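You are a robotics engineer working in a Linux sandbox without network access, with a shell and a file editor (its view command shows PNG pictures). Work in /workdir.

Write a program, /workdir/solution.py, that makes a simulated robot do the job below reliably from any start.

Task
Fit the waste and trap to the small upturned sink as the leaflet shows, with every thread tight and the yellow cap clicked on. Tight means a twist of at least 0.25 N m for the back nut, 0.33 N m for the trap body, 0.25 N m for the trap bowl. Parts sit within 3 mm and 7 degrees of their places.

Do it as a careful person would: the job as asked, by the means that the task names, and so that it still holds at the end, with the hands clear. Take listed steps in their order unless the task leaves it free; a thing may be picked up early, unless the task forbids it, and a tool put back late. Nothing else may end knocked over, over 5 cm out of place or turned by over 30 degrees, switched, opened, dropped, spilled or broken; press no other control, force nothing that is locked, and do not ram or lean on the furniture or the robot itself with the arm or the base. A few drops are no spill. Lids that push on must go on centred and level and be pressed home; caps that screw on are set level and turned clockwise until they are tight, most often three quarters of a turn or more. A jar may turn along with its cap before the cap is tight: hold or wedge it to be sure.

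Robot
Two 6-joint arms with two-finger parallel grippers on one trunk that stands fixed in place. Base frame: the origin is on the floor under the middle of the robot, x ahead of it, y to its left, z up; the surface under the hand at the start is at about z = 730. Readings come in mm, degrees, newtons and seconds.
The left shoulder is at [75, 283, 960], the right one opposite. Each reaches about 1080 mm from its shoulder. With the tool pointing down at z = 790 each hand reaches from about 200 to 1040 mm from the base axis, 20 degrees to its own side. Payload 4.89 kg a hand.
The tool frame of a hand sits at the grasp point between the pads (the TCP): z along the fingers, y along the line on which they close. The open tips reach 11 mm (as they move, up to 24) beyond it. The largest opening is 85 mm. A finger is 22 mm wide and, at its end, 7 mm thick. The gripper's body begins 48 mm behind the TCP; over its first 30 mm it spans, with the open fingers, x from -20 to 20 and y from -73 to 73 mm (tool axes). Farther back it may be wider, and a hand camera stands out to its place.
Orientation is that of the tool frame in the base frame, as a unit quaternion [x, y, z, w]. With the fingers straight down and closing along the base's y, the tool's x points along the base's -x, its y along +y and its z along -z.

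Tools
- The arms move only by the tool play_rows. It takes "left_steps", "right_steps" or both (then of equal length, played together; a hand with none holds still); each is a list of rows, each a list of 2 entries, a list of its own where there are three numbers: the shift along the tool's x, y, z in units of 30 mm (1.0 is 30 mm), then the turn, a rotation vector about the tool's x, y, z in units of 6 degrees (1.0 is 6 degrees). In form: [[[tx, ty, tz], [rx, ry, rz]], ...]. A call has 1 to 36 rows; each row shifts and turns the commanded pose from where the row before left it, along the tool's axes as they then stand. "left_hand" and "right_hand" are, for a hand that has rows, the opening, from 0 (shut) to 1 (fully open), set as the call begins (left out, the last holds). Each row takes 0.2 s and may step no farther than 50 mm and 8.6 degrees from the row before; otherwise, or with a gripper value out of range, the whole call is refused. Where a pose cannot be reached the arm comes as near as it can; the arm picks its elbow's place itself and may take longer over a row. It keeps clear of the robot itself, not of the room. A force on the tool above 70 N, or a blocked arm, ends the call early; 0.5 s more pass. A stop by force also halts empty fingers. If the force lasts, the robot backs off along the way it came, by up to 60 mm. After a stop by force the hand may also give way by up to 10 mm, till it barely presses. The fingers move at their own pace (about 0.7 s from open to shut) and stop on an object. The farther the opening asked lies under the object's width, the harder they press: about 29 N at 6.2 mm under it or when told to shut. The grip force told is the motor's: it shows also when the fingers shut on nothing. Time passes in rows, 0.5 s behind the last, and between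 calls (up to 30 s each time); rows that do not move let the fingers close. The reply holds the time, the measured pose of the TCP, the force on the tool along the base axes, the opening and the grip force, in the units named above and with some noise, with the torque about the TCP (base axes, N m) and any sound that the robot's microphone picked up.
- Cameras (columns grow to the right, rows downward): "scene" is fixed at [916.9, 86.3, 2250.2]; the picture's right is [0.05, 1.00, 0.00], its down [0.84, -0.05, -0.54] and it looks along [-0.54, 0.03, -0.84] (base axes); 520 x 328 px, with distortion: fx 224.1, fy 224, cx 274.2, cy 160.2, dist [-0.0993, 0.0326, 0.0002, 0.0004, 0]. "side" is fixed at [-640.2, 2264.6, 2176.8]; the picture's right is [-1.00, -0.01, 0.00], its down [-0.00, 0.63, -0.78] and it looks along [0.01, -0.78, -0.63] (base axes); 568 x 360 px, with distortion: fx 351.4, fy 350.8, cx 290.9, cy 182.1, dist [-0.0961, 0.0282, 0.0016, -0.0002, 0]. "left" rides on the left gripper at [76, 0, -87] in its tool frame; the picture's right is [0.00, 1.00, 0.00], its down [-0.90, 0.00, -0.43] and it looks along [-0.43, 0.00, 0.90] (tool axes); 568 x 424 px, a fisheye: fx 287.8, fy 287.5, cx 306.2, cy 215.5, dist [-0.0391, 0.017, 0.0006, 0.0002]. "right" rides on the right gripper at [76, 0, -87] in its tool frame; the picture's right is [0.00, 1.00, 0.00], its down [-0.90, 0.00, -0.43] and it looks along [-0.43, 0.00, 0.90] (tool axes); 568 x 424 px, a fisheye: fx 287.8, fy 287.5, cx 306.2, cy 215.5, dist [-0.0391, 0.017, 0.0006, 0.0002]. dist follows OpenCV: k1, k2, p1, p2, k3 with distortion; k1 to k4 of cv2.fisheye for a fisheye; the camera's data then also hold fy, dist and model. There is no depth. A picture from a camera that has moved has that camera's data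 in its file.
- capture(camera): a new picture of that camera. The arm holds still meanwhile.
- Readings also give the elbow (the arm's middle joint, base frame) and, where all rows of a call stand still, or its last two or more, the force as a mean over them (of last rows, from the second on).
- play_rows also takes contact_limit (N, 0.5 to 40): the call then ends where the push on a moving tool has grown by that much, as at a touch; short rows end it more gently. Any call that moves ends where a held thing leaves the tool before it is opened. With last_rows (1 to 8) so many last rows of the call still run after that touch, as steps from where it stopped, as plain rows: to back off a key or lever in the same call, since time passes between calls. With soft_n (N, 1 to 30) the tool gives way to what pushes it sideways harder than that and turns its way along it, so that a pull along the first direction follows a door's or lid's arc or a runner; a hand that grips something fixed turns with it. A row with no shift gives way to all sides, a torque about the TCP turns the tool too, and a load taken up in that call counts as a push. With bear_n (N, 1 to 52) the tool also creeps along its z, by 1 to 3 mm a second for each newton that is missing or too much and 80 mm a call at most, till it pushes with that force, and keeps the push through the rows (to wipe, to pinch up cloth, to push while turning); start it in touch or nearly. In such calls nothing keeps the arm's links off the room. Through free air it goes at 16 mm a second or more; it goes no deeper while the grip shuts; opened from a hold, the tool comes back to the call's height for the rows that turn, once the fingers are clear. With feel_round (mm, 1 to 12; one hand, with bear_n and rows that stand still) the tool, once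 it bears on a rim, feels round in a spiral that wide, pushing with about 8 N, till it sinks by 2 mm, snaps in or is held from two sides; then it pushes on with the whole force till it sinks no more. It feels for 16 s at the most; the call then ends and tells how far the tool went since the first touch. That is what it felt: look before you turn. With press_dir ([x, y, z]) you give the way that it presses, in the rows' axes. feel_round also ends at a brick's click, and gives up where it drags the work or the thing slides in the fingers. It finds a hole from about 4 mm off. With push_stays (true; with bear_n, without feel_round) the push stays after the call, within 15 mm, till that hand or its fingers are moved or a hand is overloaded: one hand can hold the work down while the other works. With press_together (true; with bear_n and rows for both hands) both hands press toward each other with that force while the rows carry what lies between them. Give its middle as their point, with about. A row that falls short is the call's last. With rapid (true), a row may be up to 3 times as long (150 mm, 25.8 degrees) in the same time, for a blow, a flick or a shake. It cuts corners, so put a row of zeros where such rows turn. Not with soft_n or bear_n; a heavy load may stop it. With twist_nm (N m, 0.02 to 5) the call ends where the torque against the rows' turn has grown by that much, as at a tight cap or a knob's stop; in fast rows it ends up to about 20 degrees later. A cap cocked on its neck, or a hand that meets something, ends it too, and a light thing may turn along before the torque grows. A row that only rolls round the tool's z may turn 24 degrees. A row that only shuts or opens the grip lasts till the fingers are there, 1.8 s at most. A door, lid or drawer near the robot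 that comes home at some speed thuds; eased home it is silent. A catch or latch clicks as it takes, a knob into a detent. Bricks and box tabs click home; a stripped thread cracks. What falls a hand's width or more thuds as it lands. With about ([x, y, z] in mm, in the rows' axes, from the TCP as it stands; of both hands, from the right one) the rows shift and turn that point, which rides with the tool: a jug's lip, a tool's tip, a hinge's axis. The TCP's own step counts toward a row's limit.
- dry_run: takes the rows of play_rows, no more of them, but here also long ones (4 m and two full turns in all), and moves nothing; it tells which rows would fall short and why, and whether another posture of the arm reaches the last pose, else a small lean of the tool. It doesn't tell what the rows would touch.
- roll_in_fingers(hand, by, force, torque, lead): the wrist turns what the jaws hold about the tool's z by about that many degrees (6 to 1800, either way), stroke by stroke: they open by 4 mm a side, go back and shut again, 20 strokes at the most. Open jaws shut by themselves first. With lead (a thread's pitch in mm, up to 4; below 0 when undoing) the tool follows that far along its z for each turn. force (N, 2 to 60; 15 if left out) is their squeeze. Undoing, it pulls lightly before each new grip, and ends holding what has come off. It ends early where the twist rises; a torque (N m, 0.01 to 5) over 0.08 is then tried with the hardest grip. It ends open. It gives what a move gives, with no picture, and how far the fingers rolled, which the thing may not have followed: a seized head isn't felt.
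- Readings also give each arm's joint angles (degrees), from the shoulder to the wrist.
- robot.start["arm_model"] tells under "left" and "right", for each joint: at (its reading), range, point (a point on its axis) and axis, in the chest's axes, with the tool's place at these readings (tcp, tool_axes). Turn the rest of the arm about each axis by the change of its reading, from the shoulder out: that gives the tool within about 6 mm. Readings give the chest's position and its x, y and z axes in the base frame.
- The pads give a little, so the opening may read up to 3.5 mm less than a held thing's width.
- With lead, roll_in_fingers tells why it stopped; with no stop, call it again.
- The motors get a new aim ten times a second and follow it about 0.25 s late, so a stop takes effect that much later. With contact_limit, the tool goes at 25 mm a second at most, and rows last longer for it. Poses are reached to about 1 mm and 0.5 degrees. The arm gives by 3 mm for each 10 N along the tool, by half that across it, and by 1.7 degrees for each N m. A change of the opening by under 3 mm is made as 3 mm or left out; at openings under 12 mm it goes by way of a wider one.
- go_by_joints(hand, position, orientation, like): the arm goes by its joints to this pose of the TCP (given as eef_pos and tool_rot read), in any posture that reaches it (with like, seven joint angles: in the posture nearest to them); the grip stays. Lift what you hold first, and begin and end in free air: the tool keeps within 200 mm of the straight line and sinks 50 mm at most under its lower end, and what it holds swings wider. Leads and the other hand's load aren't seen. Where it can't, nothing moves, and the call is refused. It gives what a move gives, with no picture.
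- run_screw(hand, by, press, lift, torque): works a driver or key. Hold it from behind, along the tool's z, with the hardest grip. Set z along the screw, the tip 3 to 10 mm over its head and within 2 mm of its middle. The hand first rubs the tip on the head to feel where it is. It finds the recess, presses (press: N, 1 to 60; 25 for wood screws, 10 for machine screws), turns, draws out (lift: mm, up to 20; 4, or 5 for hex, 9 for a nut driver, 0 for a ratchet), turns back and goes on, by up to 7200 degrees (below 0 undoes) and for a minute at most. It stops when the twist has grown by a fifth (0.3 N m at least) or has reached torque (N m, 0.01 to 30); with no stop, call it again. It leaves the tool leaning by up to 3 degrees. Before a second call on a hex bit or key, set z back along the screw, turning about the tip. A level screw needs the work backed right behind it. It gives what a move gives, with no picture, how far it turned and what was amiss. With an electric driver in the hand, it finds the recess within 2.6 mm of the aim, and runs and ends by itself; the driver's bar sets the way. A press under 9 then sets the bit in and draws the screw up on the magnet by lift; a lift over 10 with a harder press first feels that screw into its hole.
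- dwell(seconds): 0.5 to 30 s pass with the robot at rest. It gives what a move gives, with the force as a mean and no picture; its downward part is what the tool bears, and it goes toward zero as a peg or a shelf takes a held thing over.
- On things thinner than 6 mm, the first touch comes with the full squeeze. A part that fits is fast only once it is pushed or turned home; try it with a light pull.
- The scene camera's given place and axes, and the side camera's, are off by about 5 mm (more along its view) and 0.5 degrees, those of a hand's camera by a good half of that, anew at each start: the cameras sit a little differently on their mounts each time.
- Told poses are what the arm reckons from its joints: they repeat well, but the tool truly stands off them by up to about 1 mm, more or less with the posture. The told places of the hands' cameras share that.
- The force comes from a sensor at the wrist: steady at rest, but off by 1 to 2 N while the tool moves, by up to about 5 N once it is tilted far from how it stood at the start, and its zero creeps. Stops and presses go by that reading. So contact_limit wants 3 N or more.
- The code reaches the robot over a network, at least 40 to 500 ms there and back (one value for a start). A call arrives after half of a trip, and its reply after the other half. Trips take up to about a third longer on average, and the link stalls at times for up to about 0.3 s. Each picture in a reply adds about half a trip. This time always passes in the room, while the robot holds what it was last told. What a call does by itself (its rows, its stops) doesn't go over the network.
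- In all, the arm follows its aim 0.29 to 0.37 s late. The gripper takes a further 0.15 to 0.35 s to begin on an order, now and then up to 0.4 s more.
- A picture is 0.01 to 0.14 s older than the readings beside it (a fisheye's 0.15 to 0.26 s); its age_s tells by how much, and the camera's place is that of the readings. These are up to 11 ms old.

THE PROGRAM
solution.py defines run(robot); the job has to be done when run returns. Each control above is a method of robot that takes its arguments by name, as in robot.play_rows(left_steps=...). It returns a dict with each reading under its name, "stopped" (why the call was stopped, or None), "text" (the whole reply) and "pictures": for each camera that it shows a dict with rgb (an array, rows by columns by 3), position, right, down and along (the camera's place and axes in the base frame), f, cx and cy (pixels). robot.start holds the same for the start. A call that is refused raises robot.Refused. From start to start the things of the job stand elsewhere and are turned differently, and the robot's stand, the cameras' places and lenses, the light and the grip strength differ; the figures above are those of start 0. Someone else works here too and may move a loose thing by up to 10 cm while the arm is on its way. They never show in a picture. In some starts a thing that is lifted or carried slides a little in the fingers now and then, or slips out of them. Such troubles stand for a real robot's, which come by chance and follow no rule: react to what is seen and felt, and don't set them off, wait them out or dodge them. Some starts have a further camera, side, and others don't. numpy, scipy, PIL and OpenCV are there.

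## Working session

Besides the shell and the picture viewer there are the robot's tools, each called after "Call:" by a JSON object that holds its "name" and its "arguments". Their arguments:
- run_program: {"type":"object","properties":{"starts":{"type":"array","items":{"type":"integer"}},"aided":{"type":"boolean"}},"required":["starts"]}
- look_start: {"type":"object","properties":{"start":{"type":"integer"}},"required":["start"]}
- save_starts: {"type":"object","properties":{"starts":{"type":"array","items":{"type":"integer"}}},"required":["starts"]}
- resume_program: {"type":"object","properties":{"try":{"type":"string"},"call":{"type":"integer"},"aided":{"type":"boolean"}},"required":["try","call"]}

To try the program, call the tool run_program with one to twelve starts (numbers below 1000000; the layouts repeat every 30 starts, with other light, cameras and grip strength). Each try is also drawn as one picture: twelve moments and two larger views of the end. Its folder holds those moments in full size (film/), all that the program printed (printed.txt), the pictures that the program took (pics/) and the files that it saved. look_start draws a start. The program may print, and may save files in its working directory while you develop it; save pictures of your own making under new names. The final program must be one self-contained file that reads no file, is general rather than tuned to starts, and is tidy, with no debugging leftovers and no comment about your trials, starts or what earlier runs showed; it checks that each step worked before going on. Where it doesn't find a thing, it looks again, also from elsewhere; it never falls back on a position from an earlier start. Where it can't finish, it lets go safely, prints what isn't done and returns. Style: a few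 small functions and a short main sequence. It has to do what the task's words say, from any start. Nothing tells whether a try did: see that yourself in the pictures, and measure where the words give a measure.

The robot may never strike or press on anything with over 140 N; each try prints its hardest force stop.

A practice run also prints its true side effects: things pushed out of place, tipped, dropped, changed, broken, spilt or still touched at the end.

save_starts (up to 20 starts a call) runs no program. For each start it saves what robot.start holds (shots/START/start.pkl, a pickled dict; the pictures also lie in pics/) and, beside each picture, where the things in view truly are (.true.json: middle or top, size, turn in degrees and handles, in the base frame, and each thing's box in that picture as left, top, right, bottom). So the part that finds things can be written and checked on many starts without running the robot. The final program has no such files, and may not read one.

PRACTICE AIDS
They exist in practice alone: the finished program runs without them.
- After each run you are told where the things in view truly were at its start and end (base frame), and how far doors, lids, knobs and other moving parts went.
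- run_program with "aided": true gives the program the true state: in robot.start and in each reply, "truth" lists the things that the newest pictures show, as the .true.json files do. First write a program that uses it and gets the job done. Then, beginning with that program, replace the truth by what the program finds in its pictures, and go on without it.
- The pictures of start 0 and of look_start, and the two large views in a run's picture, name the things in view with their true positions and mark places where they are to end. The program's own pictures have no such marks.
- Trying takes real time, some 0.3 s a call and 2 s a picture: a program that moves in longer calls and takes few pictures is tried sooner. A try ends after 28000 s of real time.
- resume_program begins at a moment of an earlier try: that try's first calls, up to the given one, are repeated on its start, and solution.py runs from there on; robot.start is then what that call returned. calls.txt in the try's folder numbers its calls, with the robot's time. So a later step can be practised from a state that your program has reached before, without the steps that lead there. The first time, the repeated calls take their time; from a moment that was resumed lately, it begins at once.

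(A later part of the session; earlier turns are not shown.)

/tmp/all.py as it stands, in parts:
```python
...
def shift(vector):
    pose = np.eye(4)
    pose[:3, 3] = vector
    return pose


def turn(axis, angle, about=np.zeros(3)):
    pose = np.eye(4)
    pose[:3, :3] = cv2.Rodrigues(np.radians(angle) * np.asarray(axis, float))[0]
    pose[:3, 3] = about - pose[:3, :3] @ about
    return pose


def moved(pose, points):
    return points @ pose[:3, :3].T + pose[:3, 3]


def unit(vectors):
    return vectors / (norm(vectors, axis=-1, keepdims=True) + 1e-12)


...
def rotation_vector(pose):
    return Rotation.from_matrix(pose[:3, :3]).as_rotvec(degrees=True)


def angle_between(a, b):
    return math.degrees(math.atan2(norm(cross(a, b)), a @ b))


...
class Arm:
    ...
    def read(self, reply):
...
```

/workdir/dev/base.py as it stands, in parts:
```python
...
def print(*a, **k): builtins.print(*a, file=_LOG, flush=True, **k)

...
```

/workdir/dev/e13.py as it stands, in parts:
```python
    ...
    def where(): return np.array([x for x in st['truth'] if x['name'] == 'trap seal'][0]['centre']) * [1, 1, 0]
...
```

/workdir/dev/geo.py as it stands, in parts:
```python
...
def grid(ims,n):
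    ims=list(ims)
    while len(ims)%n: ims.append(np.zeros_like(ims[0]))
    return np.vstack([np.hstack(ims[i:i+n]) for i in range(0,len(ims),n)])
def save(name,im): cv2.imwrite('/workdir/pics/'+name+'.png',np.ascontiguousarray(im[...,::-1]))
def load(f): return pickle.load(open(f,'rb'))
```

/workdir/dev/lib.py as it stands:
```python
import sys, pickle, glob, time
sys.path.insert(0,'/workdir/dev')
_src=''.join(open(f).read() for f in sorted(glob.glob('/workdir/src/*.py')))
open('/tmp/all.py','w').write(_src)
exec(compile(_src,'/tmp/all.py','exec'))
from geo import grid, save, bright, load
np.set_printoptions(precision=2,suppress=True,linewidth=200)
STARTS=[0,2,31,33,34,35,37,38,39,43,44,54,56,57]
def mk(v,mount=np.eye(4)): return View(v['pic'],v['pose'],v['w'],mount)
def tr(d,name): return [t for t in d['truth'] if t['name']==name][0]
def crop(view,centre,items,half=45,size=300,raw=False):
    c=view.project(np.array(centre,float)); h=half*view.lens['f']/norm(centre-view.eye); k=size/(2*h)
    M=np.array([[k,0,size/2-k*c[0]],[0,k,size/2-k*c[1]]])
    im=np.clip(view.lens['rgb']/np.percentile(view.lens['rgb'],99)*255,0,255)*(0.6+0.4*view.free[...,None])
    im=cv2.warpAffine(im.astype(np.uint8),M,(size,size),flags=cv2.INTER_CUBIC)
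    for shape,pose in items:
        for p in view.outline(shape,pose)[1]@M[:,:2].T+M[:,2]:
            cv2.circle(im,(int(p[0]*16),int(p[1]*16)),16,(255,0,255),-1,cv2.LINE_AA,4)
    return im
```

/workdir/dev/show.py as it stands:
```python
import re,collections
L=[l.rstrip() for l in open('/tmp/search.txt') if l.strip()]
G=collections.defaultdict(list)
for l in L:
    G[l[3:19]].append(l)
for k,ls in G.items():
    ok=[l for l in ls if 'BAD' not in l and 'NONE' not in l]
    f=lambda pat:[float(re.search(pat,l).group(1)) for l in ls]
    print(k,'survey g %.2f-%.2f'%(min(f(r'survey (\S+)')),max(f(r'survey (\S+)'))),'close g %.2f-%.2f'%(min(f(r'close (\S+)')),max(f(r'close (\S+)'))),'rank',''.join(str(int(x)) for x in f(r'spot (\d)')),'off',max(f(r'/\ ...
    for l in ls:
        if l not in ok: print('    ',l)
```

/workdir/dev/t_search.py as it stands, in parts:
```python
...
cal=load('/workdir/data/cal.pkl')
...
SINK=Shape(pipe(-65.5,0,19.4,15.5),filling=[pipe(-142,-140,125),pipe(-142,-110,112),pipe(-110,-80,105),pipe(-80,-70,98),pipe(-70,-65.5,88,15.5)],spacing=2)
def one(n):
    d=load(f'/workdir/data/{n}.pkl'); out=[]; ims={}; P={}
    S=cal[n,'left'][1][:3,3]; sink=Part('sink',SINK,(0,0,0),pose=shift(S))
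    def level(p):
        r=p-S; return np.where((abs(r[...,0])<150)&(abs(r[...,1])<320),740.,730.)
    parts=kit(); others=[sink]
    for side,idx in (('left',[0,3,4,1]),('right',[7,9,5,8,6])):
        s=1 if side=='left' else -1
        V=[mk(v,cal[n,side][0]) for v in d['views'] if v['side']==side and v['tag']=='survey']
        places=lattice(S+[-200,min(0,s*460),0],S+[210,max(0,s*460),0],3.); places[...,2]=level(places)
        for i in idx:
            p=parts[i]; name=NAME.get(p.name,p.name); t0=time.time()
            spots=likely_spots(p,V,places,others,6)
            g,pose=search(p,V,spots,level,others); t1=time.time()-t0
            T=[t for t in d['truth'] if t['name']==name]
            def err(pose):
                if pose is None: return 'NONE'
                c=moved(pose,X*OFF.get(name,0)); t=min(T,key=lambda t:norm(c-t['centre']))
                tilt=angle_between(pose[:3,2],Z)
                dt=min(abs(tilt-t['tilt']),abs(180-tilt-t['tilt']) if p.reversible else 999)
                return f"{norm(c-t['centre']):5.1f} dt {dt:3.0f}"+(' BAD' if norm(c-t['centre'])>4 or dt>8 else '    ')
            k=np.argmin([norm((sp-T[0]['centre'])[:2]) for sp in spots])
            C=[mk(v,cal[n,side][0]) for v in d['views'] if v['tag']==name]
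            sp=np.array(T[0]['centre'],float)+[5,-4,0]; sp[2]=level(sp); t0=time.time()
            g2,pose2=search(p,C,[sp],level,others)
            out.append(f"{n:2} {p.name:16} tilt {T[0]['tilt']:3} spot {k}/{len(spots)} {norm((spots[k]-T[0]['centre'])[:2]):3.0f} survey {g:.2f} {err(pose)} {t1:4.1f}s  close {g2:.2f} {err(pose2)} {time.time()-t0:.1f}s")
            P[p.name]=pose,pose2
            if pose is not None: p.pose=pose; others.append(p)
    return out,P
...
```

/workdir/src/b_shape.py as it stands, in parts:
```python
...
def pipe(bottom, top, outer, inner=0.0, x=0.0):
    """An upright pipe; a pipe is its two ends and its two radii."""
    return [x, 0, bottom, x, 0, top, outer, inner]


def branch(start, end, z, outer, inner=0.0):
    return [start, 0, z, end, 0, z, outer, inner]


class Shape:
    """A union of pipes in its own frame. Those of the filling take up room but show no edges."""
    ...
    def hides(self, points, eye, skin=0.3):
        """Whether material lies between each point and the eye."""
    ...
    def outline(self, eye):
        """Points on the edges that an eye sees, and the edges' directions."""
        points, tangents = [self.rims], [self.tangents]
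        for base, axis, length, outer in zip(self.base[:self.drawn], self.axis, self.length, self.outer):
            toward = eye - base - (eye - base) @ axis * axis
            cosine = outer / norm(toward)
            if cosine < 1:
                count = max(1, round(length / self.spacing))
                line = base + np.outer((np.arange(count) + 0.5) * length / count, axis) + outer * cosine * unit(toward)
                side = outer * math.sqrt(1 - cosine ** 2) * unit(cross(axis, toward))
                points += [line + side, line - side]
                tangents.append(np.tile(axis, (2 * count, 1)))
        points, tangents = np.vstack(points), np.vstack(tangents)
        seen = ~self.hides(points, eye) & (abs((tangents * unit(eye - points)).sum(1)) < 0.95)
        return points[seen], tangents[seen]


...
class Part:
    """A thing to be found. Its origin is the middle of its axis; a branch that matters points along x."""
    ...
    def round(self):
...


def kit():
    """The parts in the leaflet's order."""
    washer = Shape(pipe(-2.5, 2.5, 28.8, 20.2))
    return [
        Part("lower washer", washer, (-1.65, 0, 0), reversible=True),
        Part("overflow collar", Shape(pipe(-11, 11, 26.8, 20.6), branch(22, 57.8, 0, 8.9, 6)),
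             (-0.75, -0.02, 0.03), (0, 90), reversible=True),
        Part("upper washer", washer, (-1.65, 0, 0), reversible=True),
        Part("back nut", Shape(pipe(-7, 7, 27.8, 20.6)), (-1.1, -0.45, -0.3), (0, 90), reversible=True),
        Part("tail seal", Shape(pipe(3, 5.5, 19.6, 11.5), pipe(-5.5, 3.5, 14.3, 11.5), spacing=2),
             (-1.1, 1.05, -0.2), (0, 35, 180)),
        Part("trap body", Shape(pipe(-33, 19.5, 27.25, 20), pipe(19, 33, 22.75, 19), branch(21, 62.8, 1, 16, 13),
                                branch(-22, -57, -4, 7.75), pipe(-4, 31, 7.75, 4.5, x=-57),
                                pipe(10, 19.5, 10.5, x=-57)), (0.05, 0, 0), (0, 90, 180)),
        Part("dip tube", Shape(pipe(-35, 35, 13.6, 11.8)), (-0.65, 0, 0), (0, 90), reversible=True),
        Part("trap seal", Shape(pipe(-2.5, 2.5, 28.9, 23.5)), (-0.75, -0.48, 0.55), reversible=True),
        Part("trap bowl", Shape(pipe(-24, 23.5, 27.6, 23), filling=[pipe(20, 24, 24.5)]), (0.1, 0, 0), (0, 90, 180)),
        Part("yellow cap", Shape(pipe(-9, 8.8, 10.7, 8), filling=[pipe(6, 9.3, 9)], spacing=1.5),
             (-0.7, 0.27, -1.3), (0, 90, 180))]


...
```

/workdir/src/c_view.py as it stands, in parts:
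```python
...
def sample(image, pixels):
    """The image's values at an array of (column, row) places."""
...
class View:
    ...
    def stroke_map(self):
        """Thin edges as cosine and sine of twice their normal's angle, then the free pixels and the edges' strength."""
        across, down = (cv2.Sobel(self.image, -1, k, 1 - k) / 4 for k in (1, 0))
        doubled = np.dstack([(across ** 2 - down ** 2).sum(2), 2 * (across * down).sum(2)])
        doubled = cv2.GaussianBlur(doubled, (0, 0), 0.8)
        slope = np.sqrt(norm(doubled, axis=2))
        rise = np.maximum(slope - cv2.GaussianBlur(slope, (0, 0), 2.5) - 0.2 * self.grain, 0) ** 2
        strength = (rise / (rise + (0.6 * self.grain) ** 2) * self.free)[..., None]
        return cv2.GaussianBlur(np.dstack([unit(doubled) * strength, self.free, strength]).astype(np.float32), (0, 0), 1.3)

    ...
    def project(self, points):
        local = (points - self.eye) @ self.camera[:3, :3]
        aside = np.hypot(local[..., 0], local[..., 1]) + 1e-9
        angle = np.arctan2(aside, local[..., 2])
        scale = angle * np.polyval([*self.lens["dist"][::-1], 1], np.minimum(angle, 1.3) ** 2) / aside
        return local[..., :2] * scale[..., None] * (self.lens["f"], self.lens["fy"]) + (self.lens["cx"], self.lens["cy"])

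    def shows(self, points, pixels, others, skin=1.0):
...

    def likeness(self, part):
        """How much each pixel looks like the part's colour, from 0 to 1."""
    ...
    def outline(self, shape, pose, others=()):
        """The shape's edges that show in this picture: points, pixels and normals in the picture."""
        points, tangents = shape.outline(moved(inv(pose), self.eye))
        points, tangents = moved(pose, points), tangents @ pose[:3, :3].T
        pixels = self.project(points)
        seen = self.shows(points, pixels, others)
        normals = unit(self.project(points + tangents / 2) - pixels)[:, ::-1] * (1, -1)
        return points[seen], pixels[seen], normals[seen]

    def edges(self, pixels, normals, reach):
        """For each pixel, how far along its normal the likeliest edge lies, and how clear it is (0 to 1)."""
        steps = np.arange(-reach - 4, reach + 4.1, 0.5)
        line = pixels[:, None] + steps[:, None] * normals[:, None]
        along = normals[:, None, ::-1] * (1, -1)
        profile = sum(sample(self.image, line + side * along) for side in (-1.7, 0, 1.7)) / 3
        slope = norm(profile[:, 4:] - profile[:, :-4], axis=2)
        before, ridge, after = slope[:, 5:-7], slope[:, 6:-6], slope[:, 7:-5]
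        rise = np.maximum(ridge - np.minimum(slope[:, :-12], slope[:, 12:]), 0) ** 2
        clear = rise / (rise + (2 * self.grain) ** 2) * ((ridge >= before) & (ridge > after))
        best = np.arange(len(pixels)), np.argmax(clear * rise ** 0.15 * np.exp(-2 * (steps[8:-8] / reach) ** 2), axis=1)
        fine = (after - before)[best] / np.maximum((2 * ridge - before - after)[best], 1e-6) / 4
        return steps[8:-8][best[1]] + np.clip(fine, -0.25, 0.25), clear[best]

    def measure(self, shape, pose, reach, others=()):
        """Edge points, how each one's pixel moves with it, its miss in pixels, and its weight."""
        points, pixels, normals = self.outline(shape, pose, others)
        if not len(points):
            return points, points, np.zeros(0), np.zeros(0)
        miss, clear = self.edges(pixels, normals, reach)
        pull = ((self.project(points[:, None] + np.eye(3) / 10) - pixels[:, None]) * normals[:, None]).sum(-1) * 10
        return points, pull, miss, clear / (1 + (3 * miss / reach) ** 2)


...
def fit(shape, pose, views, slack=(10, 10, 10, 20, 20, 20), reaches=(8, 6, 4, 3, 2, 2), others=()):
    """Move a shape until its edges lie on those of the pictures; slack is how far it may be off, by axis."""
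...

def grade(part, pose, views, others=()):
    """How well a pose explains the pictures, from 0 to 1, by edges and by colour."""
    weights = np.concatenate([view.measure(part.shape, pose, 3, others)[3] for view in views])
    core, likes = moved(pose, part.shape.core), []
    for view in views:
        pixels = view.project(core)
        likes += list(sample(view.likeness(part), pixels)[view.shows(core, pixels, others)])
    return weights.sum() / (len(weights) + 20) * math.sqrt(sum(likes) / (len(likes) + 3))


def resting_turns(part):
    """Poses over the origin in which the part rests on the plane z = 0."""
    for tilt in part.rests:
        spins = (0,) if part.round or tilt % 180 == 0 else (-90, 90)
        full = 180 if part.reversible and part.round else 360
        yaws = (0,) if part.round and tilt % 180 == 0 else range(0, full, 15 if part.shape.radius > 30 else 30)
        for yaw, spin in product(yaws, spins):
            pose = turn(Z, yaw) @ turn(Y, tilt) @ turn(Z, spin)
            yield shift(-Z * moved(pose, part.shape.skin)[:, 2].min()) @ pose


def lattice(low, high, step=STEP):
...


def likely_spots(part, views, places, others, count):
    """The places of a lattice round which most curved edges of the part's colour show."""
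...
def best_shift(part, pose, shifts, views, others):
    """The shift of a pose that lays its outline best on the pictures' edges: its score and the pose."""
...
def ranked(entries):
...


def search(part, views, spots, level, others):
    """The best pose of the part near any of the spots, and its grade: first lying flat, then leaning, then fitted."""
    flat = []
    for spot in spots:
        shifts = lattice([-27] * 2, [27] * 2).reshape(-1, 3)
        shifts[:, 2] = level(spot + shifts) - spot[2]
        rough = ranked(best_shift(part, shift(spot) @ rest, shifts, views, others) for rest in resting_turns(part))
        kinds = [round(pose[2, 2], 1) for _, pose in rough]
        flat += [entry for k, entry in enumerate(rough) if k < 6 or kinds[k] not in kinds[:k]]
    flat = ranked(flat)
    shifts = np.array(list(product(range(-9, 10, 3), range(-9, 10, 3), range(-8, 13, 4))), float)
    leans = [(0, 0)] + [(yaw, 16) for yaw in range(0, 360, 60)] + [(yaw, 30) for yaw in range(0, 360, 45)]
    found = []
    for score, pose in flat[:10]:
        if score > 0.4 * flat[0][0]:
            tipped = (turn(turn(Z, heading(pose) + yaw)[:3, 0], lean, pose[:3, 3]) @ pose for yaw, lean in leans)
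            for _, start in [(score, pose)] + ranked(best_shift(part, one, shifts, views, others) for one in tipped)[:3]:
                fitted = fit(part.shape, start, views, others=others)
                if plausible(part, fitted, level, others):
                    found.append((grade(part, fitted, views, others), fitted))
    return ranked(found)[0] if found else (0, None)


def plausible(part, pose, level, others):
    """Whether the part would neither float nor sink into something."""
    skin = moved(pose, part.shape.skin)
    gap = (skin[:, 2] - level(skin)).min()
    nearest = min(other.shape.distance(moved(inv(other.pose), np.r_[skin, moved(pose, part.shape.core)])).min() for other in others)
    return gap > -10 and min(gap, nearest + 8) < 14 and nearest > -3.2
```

View /workdir/pics/sheet.png

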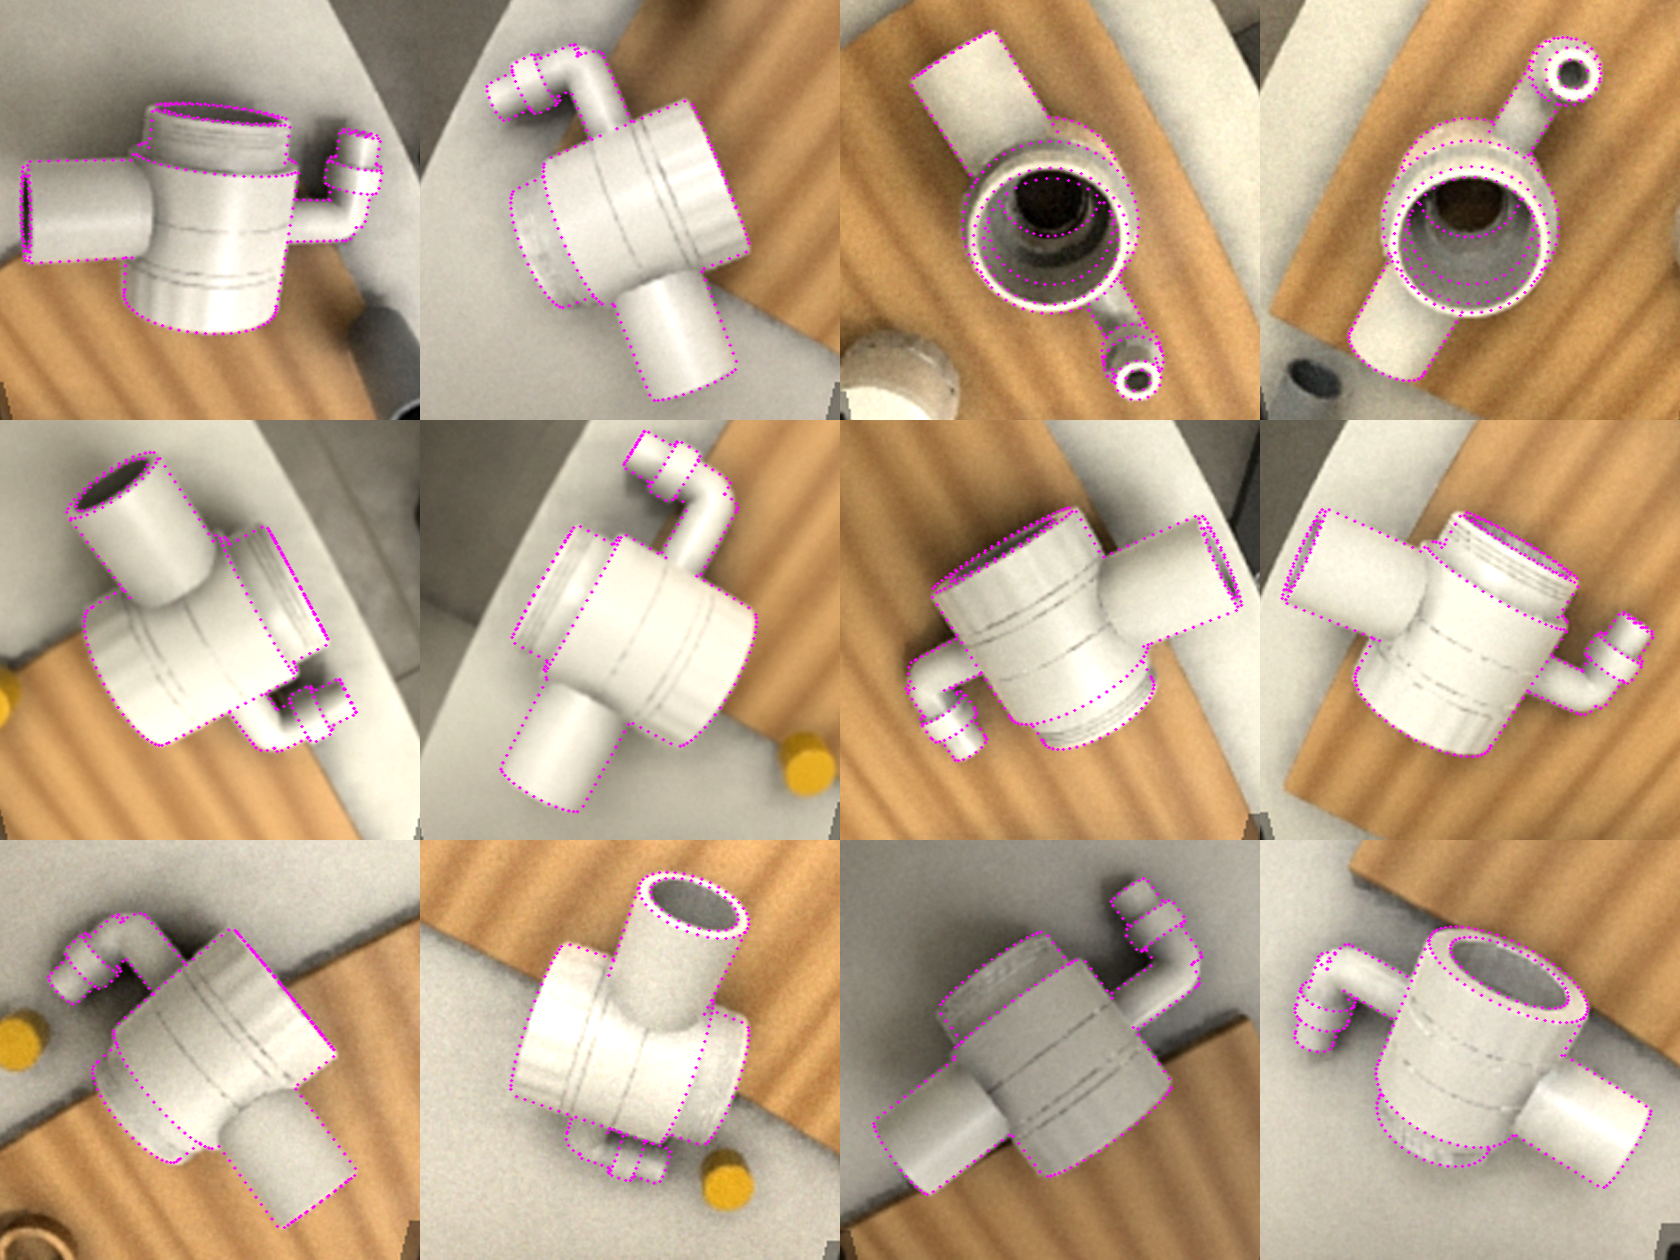

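```bash
cd /workdir && python3 - <<'E'
p='/workdir/src/b_shape.py'
s=open(p).read()
a=s.index('        Part("trap body"'); b=s.index('        Part("dip tube"')
s=s[:a]+'''        Part("trap body", Shape(pipe(-33, 19.3, 27.6, 20.6), pipe(18.5, 33.7, 22.6, 19.6), branch(21, 62.8, 1, 16, 12.8),
                                branch(-22, -57, -4, 7.75), pipe(-4, 31, 7.75, 4.3, x=-57), pipe(10, 19, 10.5, x=-57),
                                filling=[pipe(-20, 20, 22, 19), pipe(-22, -14, 22, 12)]), (0.05, 0, 0), (0, 90, 180)),
'''+s[b:]
open(p,'w').write(s)
p='/workdir/src/c_view.py'
s=open(p).read()
a=s.index('def search('); b=s.index('def plausible')
s=s[:a]+'''def settle(part, pose, views, level, others, leans):
    """Fit a pose and the best of its leaning neighbours; the graded poses that are possible."""
    shifts = np.array(list(product(range(-9, 10, 3), range(-9, 10, 3), range(-9, 13, 3))), float)
    tipped = [turn(turn(Z, yaw + lean)[:3, 0], lean, pose[:3, 3]) @ pose for lean in leans for yaw in range(0, 360, 45)]
    starts = [start for _, start in ranked(best_shift(part, one, shifts, views, others) for one in tipped)[:3]]
    fitted = [fit(part.shape, start, views, others=others) for start in [pose] + starts]
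    return [(grade(part, one, views, others), one) for one in fitted if plausible(part, one, level, others)]


def search(part, views, spots, level, others):
    """Graded poses of the part near the spots, the best first: tried lying flat, then leaning."""
    flat = []
    for spot in spots:
        shifts = lattice([-27] * 2, [27] * 2).reshape(-1, 3)
        shifts[:, 2] = level(spot + shifts) - spot[2]
        rough = ranked(best_shift(part, shift(spot) @ rest, shifts, views, others) for rest in resting_turns(part))
        kinds = [round(pose[2, 2], 1) for _, pose in rough]
        flat += [entry for k, entry in enumerate(rough) if k < 5 or kinds[k] not in kinds[:k]]
    flat = ranked(flat)[:12]
    found = [entry for score, pose in flat if score > 0.4 * flat[0][0]
             for entry in settle(part, pose, views, level, others, (16, 30))]
    for lean in (12, 7) if found else ():
        found += settle(part, ranked(found)[0][1], views, level, others, (lean,))
    return ranked(found)


'''+s[b:]
open(p,'w').write(s)
p='/workdir/dev/t_search.py'
s=open(p).read()
s=s.replace("g,pose=search(p,V,spots,level,others)","g,pose=(search(p,V,spots,level,others)+[(0,None)])[0]").replace("g2,pose2=search(p,C,[sp],level,others)","g2,pose2=(search(p,C,[sp],level,others)+[(0,None)])[0]")
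s=s.replace("S+[-200,","S+[-185,").replace("others,6)","others,8)")
s=s.replace("            P[p.name]=pose,pose2\n            if pose is not None: p.pose=pose;","            P[p.name]=pose,pose2\n            if pose2 is not None: p.pose=pose2;").replace(">4 or dt>8",">(14 if pose is first else 4) or dt>(8 if pose is not first else 200)").replace("            def err(pose):","            first=pose\n            def err(pose):")
open(p,'w').write(s)
E
cd dev; export OMP_NUM_THREADS=1 OPENBLAS_NUM_THREADS=1; time python3 t_search.py;  python3 show.py
cat > t_false.py <<'E'
from t_search import *
F=load('/workdir/data/found.pkl')
def one(n):
    d=load(f'/workdir/data/{n}.pkl'); S=cal[n,'left'][1][:3,3]; sink=Part('sink',SINK,(0,0,0),pose=shift(S)); out=[]
    def level(p):
        r=p-S; return np.where((abs(r[...,0])<150)&(abs(r[...,1])<320),740.,730.)
    parts=[p for p in kit() if p.name in F[n]]
    for p in parts: p.pose=F[n][p.name][1]
    for p in parts:
        if p.name not in('trap body','trap bowl','dip tube'): continue
        others=[sink]+[q for q in parts if q is not p]
        for tag in ('blanking cap','trap seal'):
            C=[mk(v,cal[n,'right'][0]) for v in d['views'] if v['tag']==tag]; c=np.array(tr(d,tag)['centre'],float)
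            places=lattice(c-90,c+90); places[...,2]=level(places)
            spots=[s for s in likely_spots(p,C,places,others,4) if norm((s-p.pose[:3,3])[:2])>90][:2]
            r=[e for e in search(p,C,spots,level,others) if norm((e[1]-p.pose)[:3,3])>60] if spots else []
            if r: out.append((p.name,round(r[0][0],2),n,tag,(r[0][1][:3,3]-S).round(),round(angle_between(r[0][1][:3,2],Z))))
    return out
if __name__=='__main__':
    from multiprocessing import Pool
    R=sum(Pool(2).map(one,STARTS,1),[])
    for name in ('trap body','trap bowl','dip tube'):
        for r in sorted([r for r in R if r[0]==name],key=lambda r:-r[1])[:4]: print(r)
E
time python3 t_false.py
```

```text
back nut         survey g 0.52-0.81 close g 0.61-0.72 rank 00000000000000 off 6.0
dip tube         survey g 0.41-0.63 close g 0.36-0.67 rank 42000040120630 off 42.0
     33 dip tube         tilt  72 spot 0/8  22 survey 0.63  14.2 dt   5 BAD  3.6s  close 0.56   1.6 dt   0     1.1s
     54 dip tube         tilt   0 spot 6/8  14 survey 0.41 142.2 dt  85 BAD  3.1s  close 0.36   2.1 dt   0     0.5s
lower washer     survey g 0.59-0.62 close g 0.54-0.60 rank 10011111010111 off 5.0
overflow collar  survey g 0.67-0.75 close g 0.60-0.67 rank 00000000000000 off 16.0
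tail seal        survey g 0.45-0.78 close g 0.59-0.78 rank 00000000000000 off 10.0
trap body        survey g 0.29-0.62 close g 0.39-0.68 rank 00010000002000 off 22.0
     39 trap body        tilt  90 spot 0/8   4 survey 0.29 247.5 dt  70 BAD 18.4s  close 0.49   2.3 dt   1     3.6s
     57 trap body        tilt  90 spot 0/8  10 survey 0.59   3.2 dt   0     17.8s  close 0.39   6.7 dt   1 BAD 3.6s
trap bowl        survey g 0.56-0.74 close g 0.64-0.72 rank 11002000006001 off 18.0
trap seal        survey g 0.32-0.47 close g 0.57-0.62 rank 00000000000000 off 7.0
yellow cap       survey g 0.28-0.59 close g 0.41-0.70 rank 00000000000000 off 5.0
('trap body', np.float64(0.39), 43, 'trap seal', array([ 174., -166., -110.]), 68)
('trap body', np.float64(0.38), 39, 'trap seal', array([ 176., -123., -116.]), 68)
('trap body', np.float64(0.38), 44, 'trap seal', array([ 208., -210., -119.]), 94)
('trap body', np.float64(0.35), 38, 'trap seal', array([ 207., -185., -117.]), 95)
('trap bowl', np.float64(0.61), 54, 'trap seal', array([ 157., -163.,  -98.]), 68)
('trap bowl', np.float64(0.59), 38, 'trap seal', array([ 166., -147., -117.]), 69)
('trap bowl', np.float64(0.58), 39, 'trap seal', array([ 166., -186., -115.]), 68)
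('trap bowl', np.float64(0.57), 35, 'trap seal', array([ 168., -201., -121.]), 68)
('dip tube', np.float64(0.36), 39, 'blanking cap', array([ 132., -349., -136.]), 85)
('dip tube', np.float64(0.34), 44, 'blanking cap', array([-203., -331., -129.]), 109)
('dip tube', np.float64(0.32), 34, 'trap seal', array([ 185., -196., -134.]), 68)
('dip tube', np.float64(0.32), 35, 'blanking cap', array([ 101., -361., -137.]), 103)
real	6m14.934s
user	12m21.792s
sys	0m0.353s

real	2m5.872s
user	4m5.770s
sys	0m0.400s
```

```bash
cd /workdir/dev && cat > t_v2.py <<'E'
from t_search import *
F=load('/workdir/data/found.pkl'); ims=[]
for n,name,tag,c in [(54,'trap bowl','trap seal',[157,-163]),(38,'trap bowl','trap seal',[166,-147]),(43,'trap body','trap seal',[174,-166]),(39,'dip tube','blanking cap',[132,-349]),(57,'trap body','trap body',None),(39,'trap body','trap body',None),(54,'dip tube','dip tube',None),(38,'trap body','trap body',None)]:
    d=load(f'/workdir/data/{n}.pkl'); S=cal[n,'left'][1][:3,3]; sink=Part('sink',SINK,(0,0,0),pose=shift(S))
    def level(p):
        r=p-S; return np.where((abs(r[...,0])<150)&(abs(r[...,1])<320),740.,730.)
    p=[p for p in kit() if p.name==name][0]
    C=[mk(v,cal[n,'right'][0]) for v in d['views'] if v['tag']==tag]
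    if c: sp=S+[*c,0]; sp[2]=level(sp); pose=search(p,C,[sp],level,[sink])[0][1]
    else: pose=F[n][name][1]
    print(n,name,[round(grade(p,pose,[v],[sink]),2) for v in C])
    ims+=[crop(v,pose[:3,3],[(p.shape,pose)],p.shape.radius*1.25,400) for v in C]
save('sheet',grid(ims,4))
E
python3 t_v2.py
```

```text
54 trap bowl [np.float64(0.53), np.float64(0.55)]
38 trap bowl [np.float64(0.55), np.float64(0.56)]
43 trap body [np.float64(0.38), np.float64(0.35)]
39 dip tube [np.float64(0.24), np.float64(0.13)]
57 trap body [np.float64(0.36), np.float64(0.39)]
39 trap body [np.float64(0.48), np.float64(0.45)]
54 dip tube [np.float64(0.36), np.float64(0.28)]
38 trap body [np.float64(0.66), np.float64(0.6)]
```

View /workdir/pics/sheet.png

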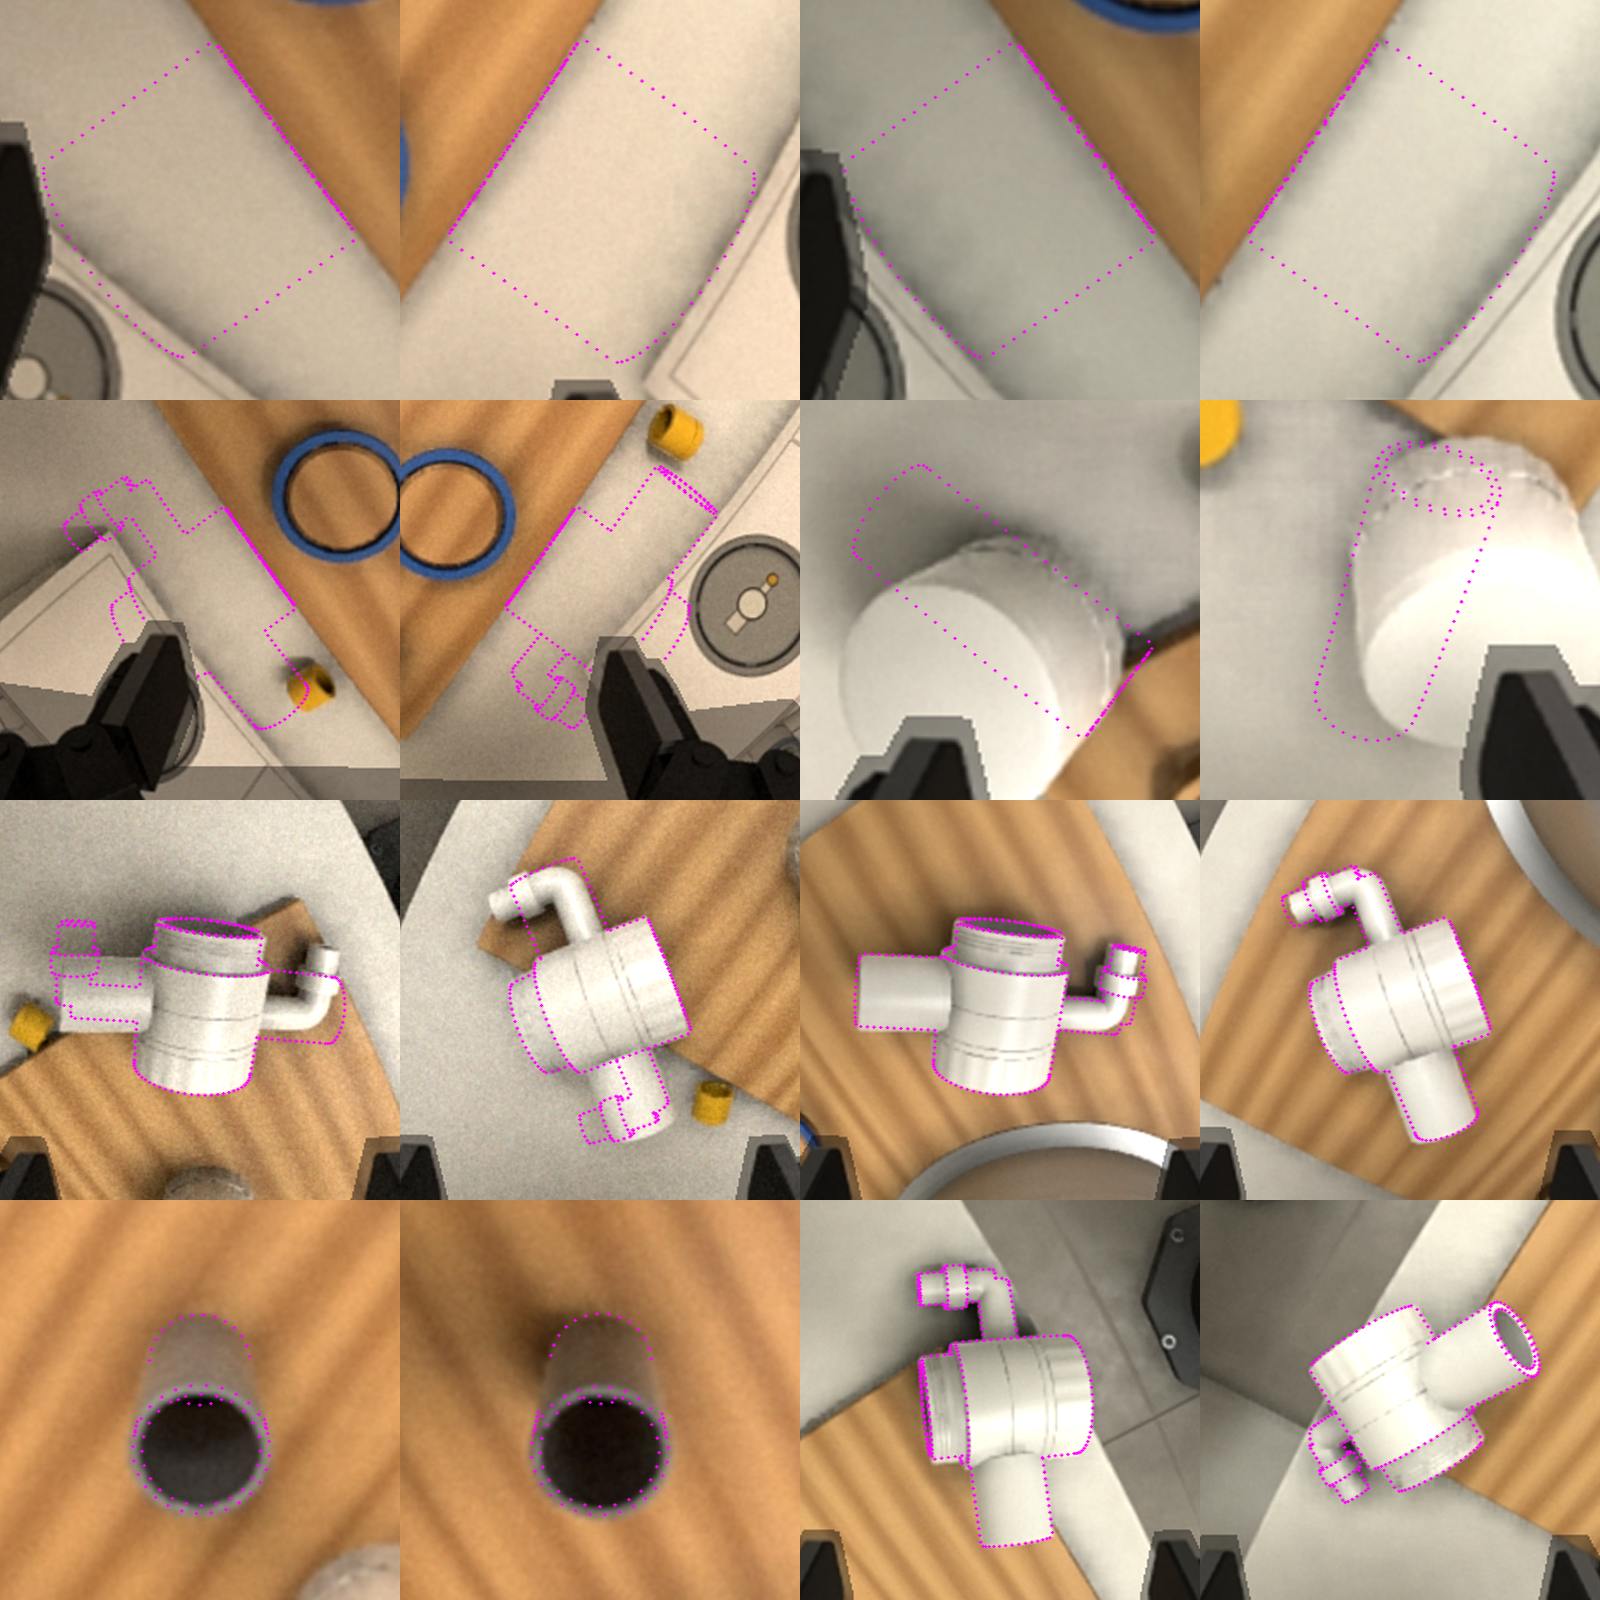

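```bash
cd /workdir && python3 - <<'E'
p='/workdir/src/b_shape.py'
s=open(p).read()
s=s.replace("seen = ~self.hides(points, eye) & (abs((tangents * unit(eye - points)).sum(1)) < 0.95)","seen = ~self.hides(points, eye)")
open(p,'w').write(s)
p='/workdir/src/c_view.py'
s=open(p).read()
s=s.replace('''        seen = self.shows(points, pixels, others)
        normals''','''        seen = np.flatnonzero(self.shows(points, pixels, others))
        cell = 0.85 * shape.spacing * self.lens["f"] / norm(pose[:3, 3] - self.eye)
        seen = seen[np.unique(pixels[seen] // cell @ (1, 4096), return_index=True)[1]]
        normals''')
s=s.replace("astype(np.float32), (0, 0), 1.3)","astype(np.float32), (0, 0), 1.7)")
a=s.index('def grade('); b=s.index('def resting_turns')
s=s[:a]+'''def grade(part, pose, views, others=()):
    """How well a pose explains the pictures, from 0 to 1: by edges in all directions, and by colour."""
    core, likes, shown, due = moved(pose, part.shape.core), [], 0, 12
    for view in views:
        _, pixels, normals = view.outline(part.shape, pose, others)
        miss, clear = view.edges(pixels, normals, 3)
        shown += math.sqrt(abs(np.linalg.det(normals.T * (clear / (1 + miss ** 2)) @ normals)))
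        due += math.sqrt(abs(np.linalg.det(normals.T @ normals)))
        pixels = view.project(core)
        likes += list(sample(view.likeness(part), pixels)[view.shows(core, pixels, others)])
    return shown / due * math.sqrt(sum(likes) / (len(likes) + 3))


'''+s[b:]
s=s.replace("        steps = np.arange(-reach - 4","        steps = np.arange(-reach - 4")
s=s.replace('''        if not len(points):
            return points, points, np.zeros(0), np.zeros(0)
''','')
s=s.replace('''    for lean in (12, 7) if found else ():
        found += settle(part, ranked(found)[0][1], views, level, others, (lean,))
''','''    for change in (turn(X, 180), turn(Z, 180), np.eye(4)) if found else ():
        found += settle(part, ranked(found)[0][1] @ change, views, level, others, (9,))
''')
open(p,'w').write(s)
E
cd dev; export OMP_NUM_THREADS=1 OPENBLAS_NUM_THREADS=1; time python3 t_search.py;  python3 show.py;  python3 t_false.py
```

```text
back nut         survey g 0.52-0.81 close g 0.60-0.71 rank 00000000000000 off 6.0
dip tube         survey g 0.36-0.58 close g 0.33-0.65 rank 32000060120730 off 42.0
     39 dip tube         tilt  90 spot 1/8  42 survey 0.44  31.6 dt   4 BAD  3.5s  close 0.59   0.9 dt   1     0.8s
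     54 dip tube         tilt   0 spot 7/8  14 survey 0.36 142.2 dt  87 BAD  3.0s  close 0.33   1.9 dt   0     0.6s
lower washer     survey g 0.59-0.64 close g 0.57-0.61 rank 10011111010111 off 5.0
overflow collar  survey g 0.66-0.75 close g 0.58-0.67 rank 00000000000000 off 16.0
tail seal        survey g 0.47-0.76 close g 0.59-0.75 rank 00000000000000 off 10.0
trap body        survey g 0.28-0.62 close g 0.53-0.66 rank 00010000002000 off 22.0
     39 trap body        tilt  90 spot 0/8   4 survey 0.28 247.8 dt  70 BAD 16.7s  close 0.66   1.9 dt   0     3.5s
trap bowl        survey g 0.54-0.72 close g 0.62-0.70 rank 11002000006001 off 18.0
trap seal        survey g 0.32-0.46 close g 0.58-0.64 rank 00000000000000 off 7.0
yellow cap       survey g 0.27-0.57 close g 0.40-0.68 rank 00000000000000 off 5.0
('trap body', 0.28, 43, 'trap seal', array([ 224., -131.,  -96.]), 31)
('trap body', 0.27, 37, 'trap seal', array([ 221., -151.,  -98.]), 148)
('trap body', 0.27, 44, 'trap seal', array([ 199., -201., -119.]), 83)
('trap body', 0.26, 0, 'trap seal', array([ 222., -144., -100.]), 154)
('trap bowl', 0.45, 34, 'trap seal', array([ 203., -149., -123.]), 66)
('trap bowl', 0.42, 0, 'trap seal', array([ 226., -202., -119.]), 125)
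('trap bowl', 0.42, 43, 'blanking cap', array([ 256.,  -85., -134.]), 92)
('trap bowl', 0.39, 56, 'trap seal', array([ 234., -157., -128.]), 88)
('dip tube', 0.33, 44, 'blanking cap', array([-226., -358., -140.]), 96)
('dip tube', 0.3, 43, 'blanking cap', array([ 257., -132., -137.]), 100)
('dip tube', 0.27, 34, 'blanking cap', array([  22., -338., -142.]), 86)
('dip tube', 0.27, 39, 'blanking cap', array([ 131., -349., -136.]), 87)
real	5m57.523s
user	11m46.597s
sys	0m0.384s
```

```bash
cd /workdir/dev && cat > t_dbg.py <<'E'
from t_search import *
F=load('/workdir/data/found.pkl')
for n,name in [(39,'trap body'),(54,'dip tube'),(39,'dip tube')]:
    d=load(f'/workdir/data/{n}.pkl'); S=cal[n,'left'][1][:3,3]; sink=Part('sink',SINK,(0,0,0),pose=shift(S))
    def level(p):
        r=p-S; return np.where((abs(r[...,0])<150)&(abs(r[...,1])<320),740.,730.)
    p=[p for p in kit() if p.name==name][0]; T=F[n][name][1]
    V=[mk(v,cal[n,'right'][0]) for v in d['views'] if v['tag']=='survey' and v['side']=='right']
    q=fit(p.shape,T,V); print(n,name,'true fit',(q-T)[:3,3],grade(p,q,V,[sink]),plausible(p,q,level,[sink]),best_shift(p,q,np.zeros((1,3)),V,[sink])[0])
    spot=T[:3,3].copy(); spot[2]=level(spot)
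    shifts = lattice([-27] * 2, [27] * 2).reshape(-1, 3); shifts[:, 2] = level(spot + shifts) - spot[2]
    for s,r in ranked(best_shift(p, shift(spot) @ rest, shifts, V, [sink]) for rest in resting_turns(p))[:5]:
        print('  ',round(s,2),(r-T)[:3,3],rotation_vector(inv(T)@r))
    r=search(p,V,[spot],level,[sink]); print([round(x[0],2) for x in r[:5]],(r[0][1]-T)[:3,3])
    places=lattice(S+[-185,-460,0],S+[210,0,0],3.); places[...,2]=level(places)
    for sp in likely_spots(p,V,places,[sink],8):
        shifts[:, 2] = level(sp + shifts) - sp[2]
        print((sp-S).round()[:2],round(ranked(best_shift(p, shift(sp) @ rest, shifts, V, [sink]) for rest in resting_turns(p))[0][0],2),end='; ')
    print(T[:3,3]-S)
E
python3 t_dbg.py
```

```text
39 trap body true fit [ 0.13 -0.34  1.9 ] 0.6191525680480245 True 0.31237492819532015
   0.13 [ 0.    0.   -1.05] [  1.03   8.36 -16.98]
   0.11 [-3.    3.   -1.05] [ 11.98  -1.47 162.59]
   0.11 [-3.    3.   -1.05] [ -1.2   -6.53 -16.96]
   0.09 [ 0.    0.   -1.05] [-176.54   26.4    13.  ]
   0.09 [ 0.    0.   -1.05] [ -9.35   1.72 162.77]
[0.62, 0.62, 0.62, 0.62, 0.47] [ 0.12 -0.31  1.9 ]
[ -71. -196.] 0.14; [ 133. -352.] 0.16; [  97. -346.] 0.15; [-107. -196.] 0.06; [ -38. -211.] 0.11; [ 130. -316.] 0.16; [ -44. -172.] 0.11; [ -86. -163.] 0.07; [ -67.2  -201.83 -113.4 ]
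54 dip tube true fit [ 0.63 -0.09  0.29] 0.3488186999045096 True 0.2280160783906347
   0.23 [0.   0.   1.61] [ 0.43 -0.25 -0.04]
   0.05 [  9.   -12.   -19.79] [-90.57  51.88  90.56]
   0.04 [-18.     0.   -19.79] [-79.98  61.03  80.09]
   0.04 [ -6.     0.   -19.79] [-110.33   29.1   110.07]
   0.04 [  0.    -3.   -19.79] [ 0.37 89.75  0.3 ]
[0.35, 0.35, 0.35, 0.34, 0.29] [ 0.54 -0.04  0.28]
[ -68. -352.] 0.11; [ -32. -355.] 0.15; [  10. -352.] 0.08; [ -53. -385.] 0.11; [-101. -337.] 0.13; [ -47. -322.] 0.15; [ -95. -376.] 0.09; [ -11. -322.] 0.07; [ -69.86 -199.59 -108.71]
39 dip tube true fit [-0.6  -2.67  3.14] 0.45210237079188725 True 0.18817584212937005
   0.18 [ 3.    0.   -1.09] [ -0.19  -0.9  -15.4 ]
   0.15 [ 3.   -6.   -1.09] [-163.8    21.98   -4.22]
   0.11 [ 0.    0.   -1.09] [-15.1    1.12 -15.43]
   0.1 [-24.    15.    -1.09] [-89.59  11.39 -12.81]
   0.07 [-6.   -3.   -1.09] [-149.01   19.83   -6.58]
[0.49, 0.48, 0.48, 0.46, 0.44] [-0.08 -3.65  5.6 ]
[  82. -340.] 0.1; [ 118. -346.] 0.09; [ -83. -205.] 0.06; [ -47. -217.] 0.06; [148. -61.] 0.13; [  46. -340.] 0.11; [ 103. -310.] 0.11; [  97. -376.] 0.1; [ 188.16  -49.26 -137.35]
```

```bash
cd /workdir && python3 - <<'E'
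p='/workdir/src/c_view.py'
s=open(p).read()
a=s.index('def search('); b=s.index('def plausible')
s=s[:a]+'''def search(part, views, spots, level, others):
    """Graded poses of the part near the spots, the best first: tried lying flat, then leaning, then turned over."""
    flat = []
    for spot in spots:
        shifts = lattice([-27] * 2, [27] * 2).reshape(-1, 3)
        shifts[:, 2] = level(spot + shifts) - spot[2]
        rough = ranked(best_shift(part, shift(spot) @ rest, shifts, views, others) for rest in resting_turns(part))
        kinds = [round(pose[2, 2], 1) for _, pose in rough]
        flat += [(grade(part, fit(part.shape, pose, views, others=others), views, others), pose)
                 for k, (_, pose) in enumerate(rough) if k < 4 or kinds[k] not in kinds[:k]]
    flat = ranked(flat)[:10]
    found = [entry for score, pose in flat if score > 0.3 * flat[0][0]
             for entry in settle(part, pose, views, level, others, (16, 30))]
    for change in (turn(X, 180), turn(Z, 180), np.eye(4)) if found else ():
        found += settle(part, ranked(found)[0][1] @ change, views, level, others, (9,))
    return ranked(found)


'''+s[b:]
s=s.replace("15 if part.shape.radius > 30 else 30","12 if part.shape.radius > 30 else 30")
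s=s.replace("    return shown / due * math.sqrt(sum(likes) / (len(likes) + 3))","    likes = sorted(likes)[len(likes) // 4:]\n    return shown / due * math.sqrt(sum(likes) / (len(likes) + 2))")
s=s.replace('''        local = (points - self.eye) @ self.camera[:3, :3]
        aside = np.hypot(local[..., 0], local[..., 1]) + 1e-9
        angle = np.arctan2(aside, local[..., 2])
        scale = angle * np.polyval([*self.lens["dist"][::-1], 1], np.minimum(angle, 1.3) ** 2) / aside
        return local[..., :2] * scale[..., None] * (self.lens["f"], self.lens["fy"]) + (self.lens["cx"], self.lens["cy"])
''','''        x, y, z = (self.camera[:3, :3].T @ (points.reshape(-1, 3) - self.eye).T).astype(np.float32)
        lens, aside = self.lens, np.sqrt(x * x + y * y) + 1e-6
        angle = np.arctan2(aside, z)
        scale = angle * np.polyval(np.float32([*lens["dist"][::-1], 1]), np.minimum(angle, 1.3) ** 2) / aside
        pixels = np.stack([x * scale * lens["f"] + lens["cx"], y * scale * lens["fy"] + lens["cy"]], -1)
        return pixels.reshape(*points.shape[:-1], 2)
''')
open(p,'w').write(s)
p='/workdir/src/b_shape.py'
s=open(p).read()
s=s.replace("(-0.65, 0, 0), (0, 90)","(-0.7, 0.04, -0.04), (0, 90)")
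open(p,'w').write(s)
E
cd dev; export OMP_NUM_THREADS=1 OPENBLAS_NUM_THREADS=1; time python3 t_search.py;  python3 show.py
```

```text
back nut         survey g 0.54-0.82 close g 0.60-0.73 rank 00000000000000 off 6.0
dip tube         survey g 0.45-0.59 close g 0.39-0.59 rank 13010060200240 off 49.0
     39 dip tube         tilt  90 spot 2/8  49 survey 0.46  33.3 dt   6 BAD  3.8s  close 0.54   0.9 dt   1     1.1s
lower washer     survey g 0.61-0.64 close g 0.58-0.62 rank 10011111110111 off 5.0
overflow collar  survey g 0.68-0.77 close g 0.62-0.70 rank 00000000000000 off 16.0
tail seal        survey g 0.51-0.79 close g 0.62-0.76 rank 00000000000000 off 10.0
trap body        survey g 0.50-0.64 close g 0.42-0.68 rank 00010000002000 off 22.0
      2 trap body        tilt   0 spot 0/8  16 survey 0.62   3.2 dt   1     15.3s  close 0.50   1.8 dt 179 BAD 2.7s
     44 trap body        tilt   0 spot 2/8  13 survey 0.61   1.6 dt   1     15.3s  close 0.51   2.1 dt 178 BAD 2.5s
trap bowl        survey g 0.55-0.72 close g 0.63-0.72 rank 11002000006001 off 18.0
trap seal        survey g 0.36-0.52 close g 0.59-0.65 rank 00000000000000 off 7.0
yellow cap       survey g 0.31-0.61 close g 0.46-0.70 rank 00000000000000 off 5.0
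real	5m54.168s
user	11m38.871s
sys	0m0.451s
```

```bash
cd /workdir/dev && cat > t_v2.py <<'E'
from t_search import *
F=load('/workdir/data/found.pkl'); ims=[]
for n in(2,44):
    name='trap body'
    d=load(f'/workdir/data/{n}.pkl'); p=[p for p in kit() if p.name==name][0]
    C=[mk(v,cal[n,'right'][0]) for v in d['views'] if v['tag']==name]
    for pose in F[n][name]:
        pose=fit(p.shape,pose,C); print(round(grade(p,pose,C),2),pose[2,2].round(2))
        ims+=[crop(v,pose[:3,3],[(p.shape,pose)],p.shape.radius*1.0,400) for v in C]
save('sheet',grid(ims,4))
E
python3 t_v2.py
```

```text
0.54 1.0
0.5 -1.0
0.58 1.0
0.51 -1.0
```

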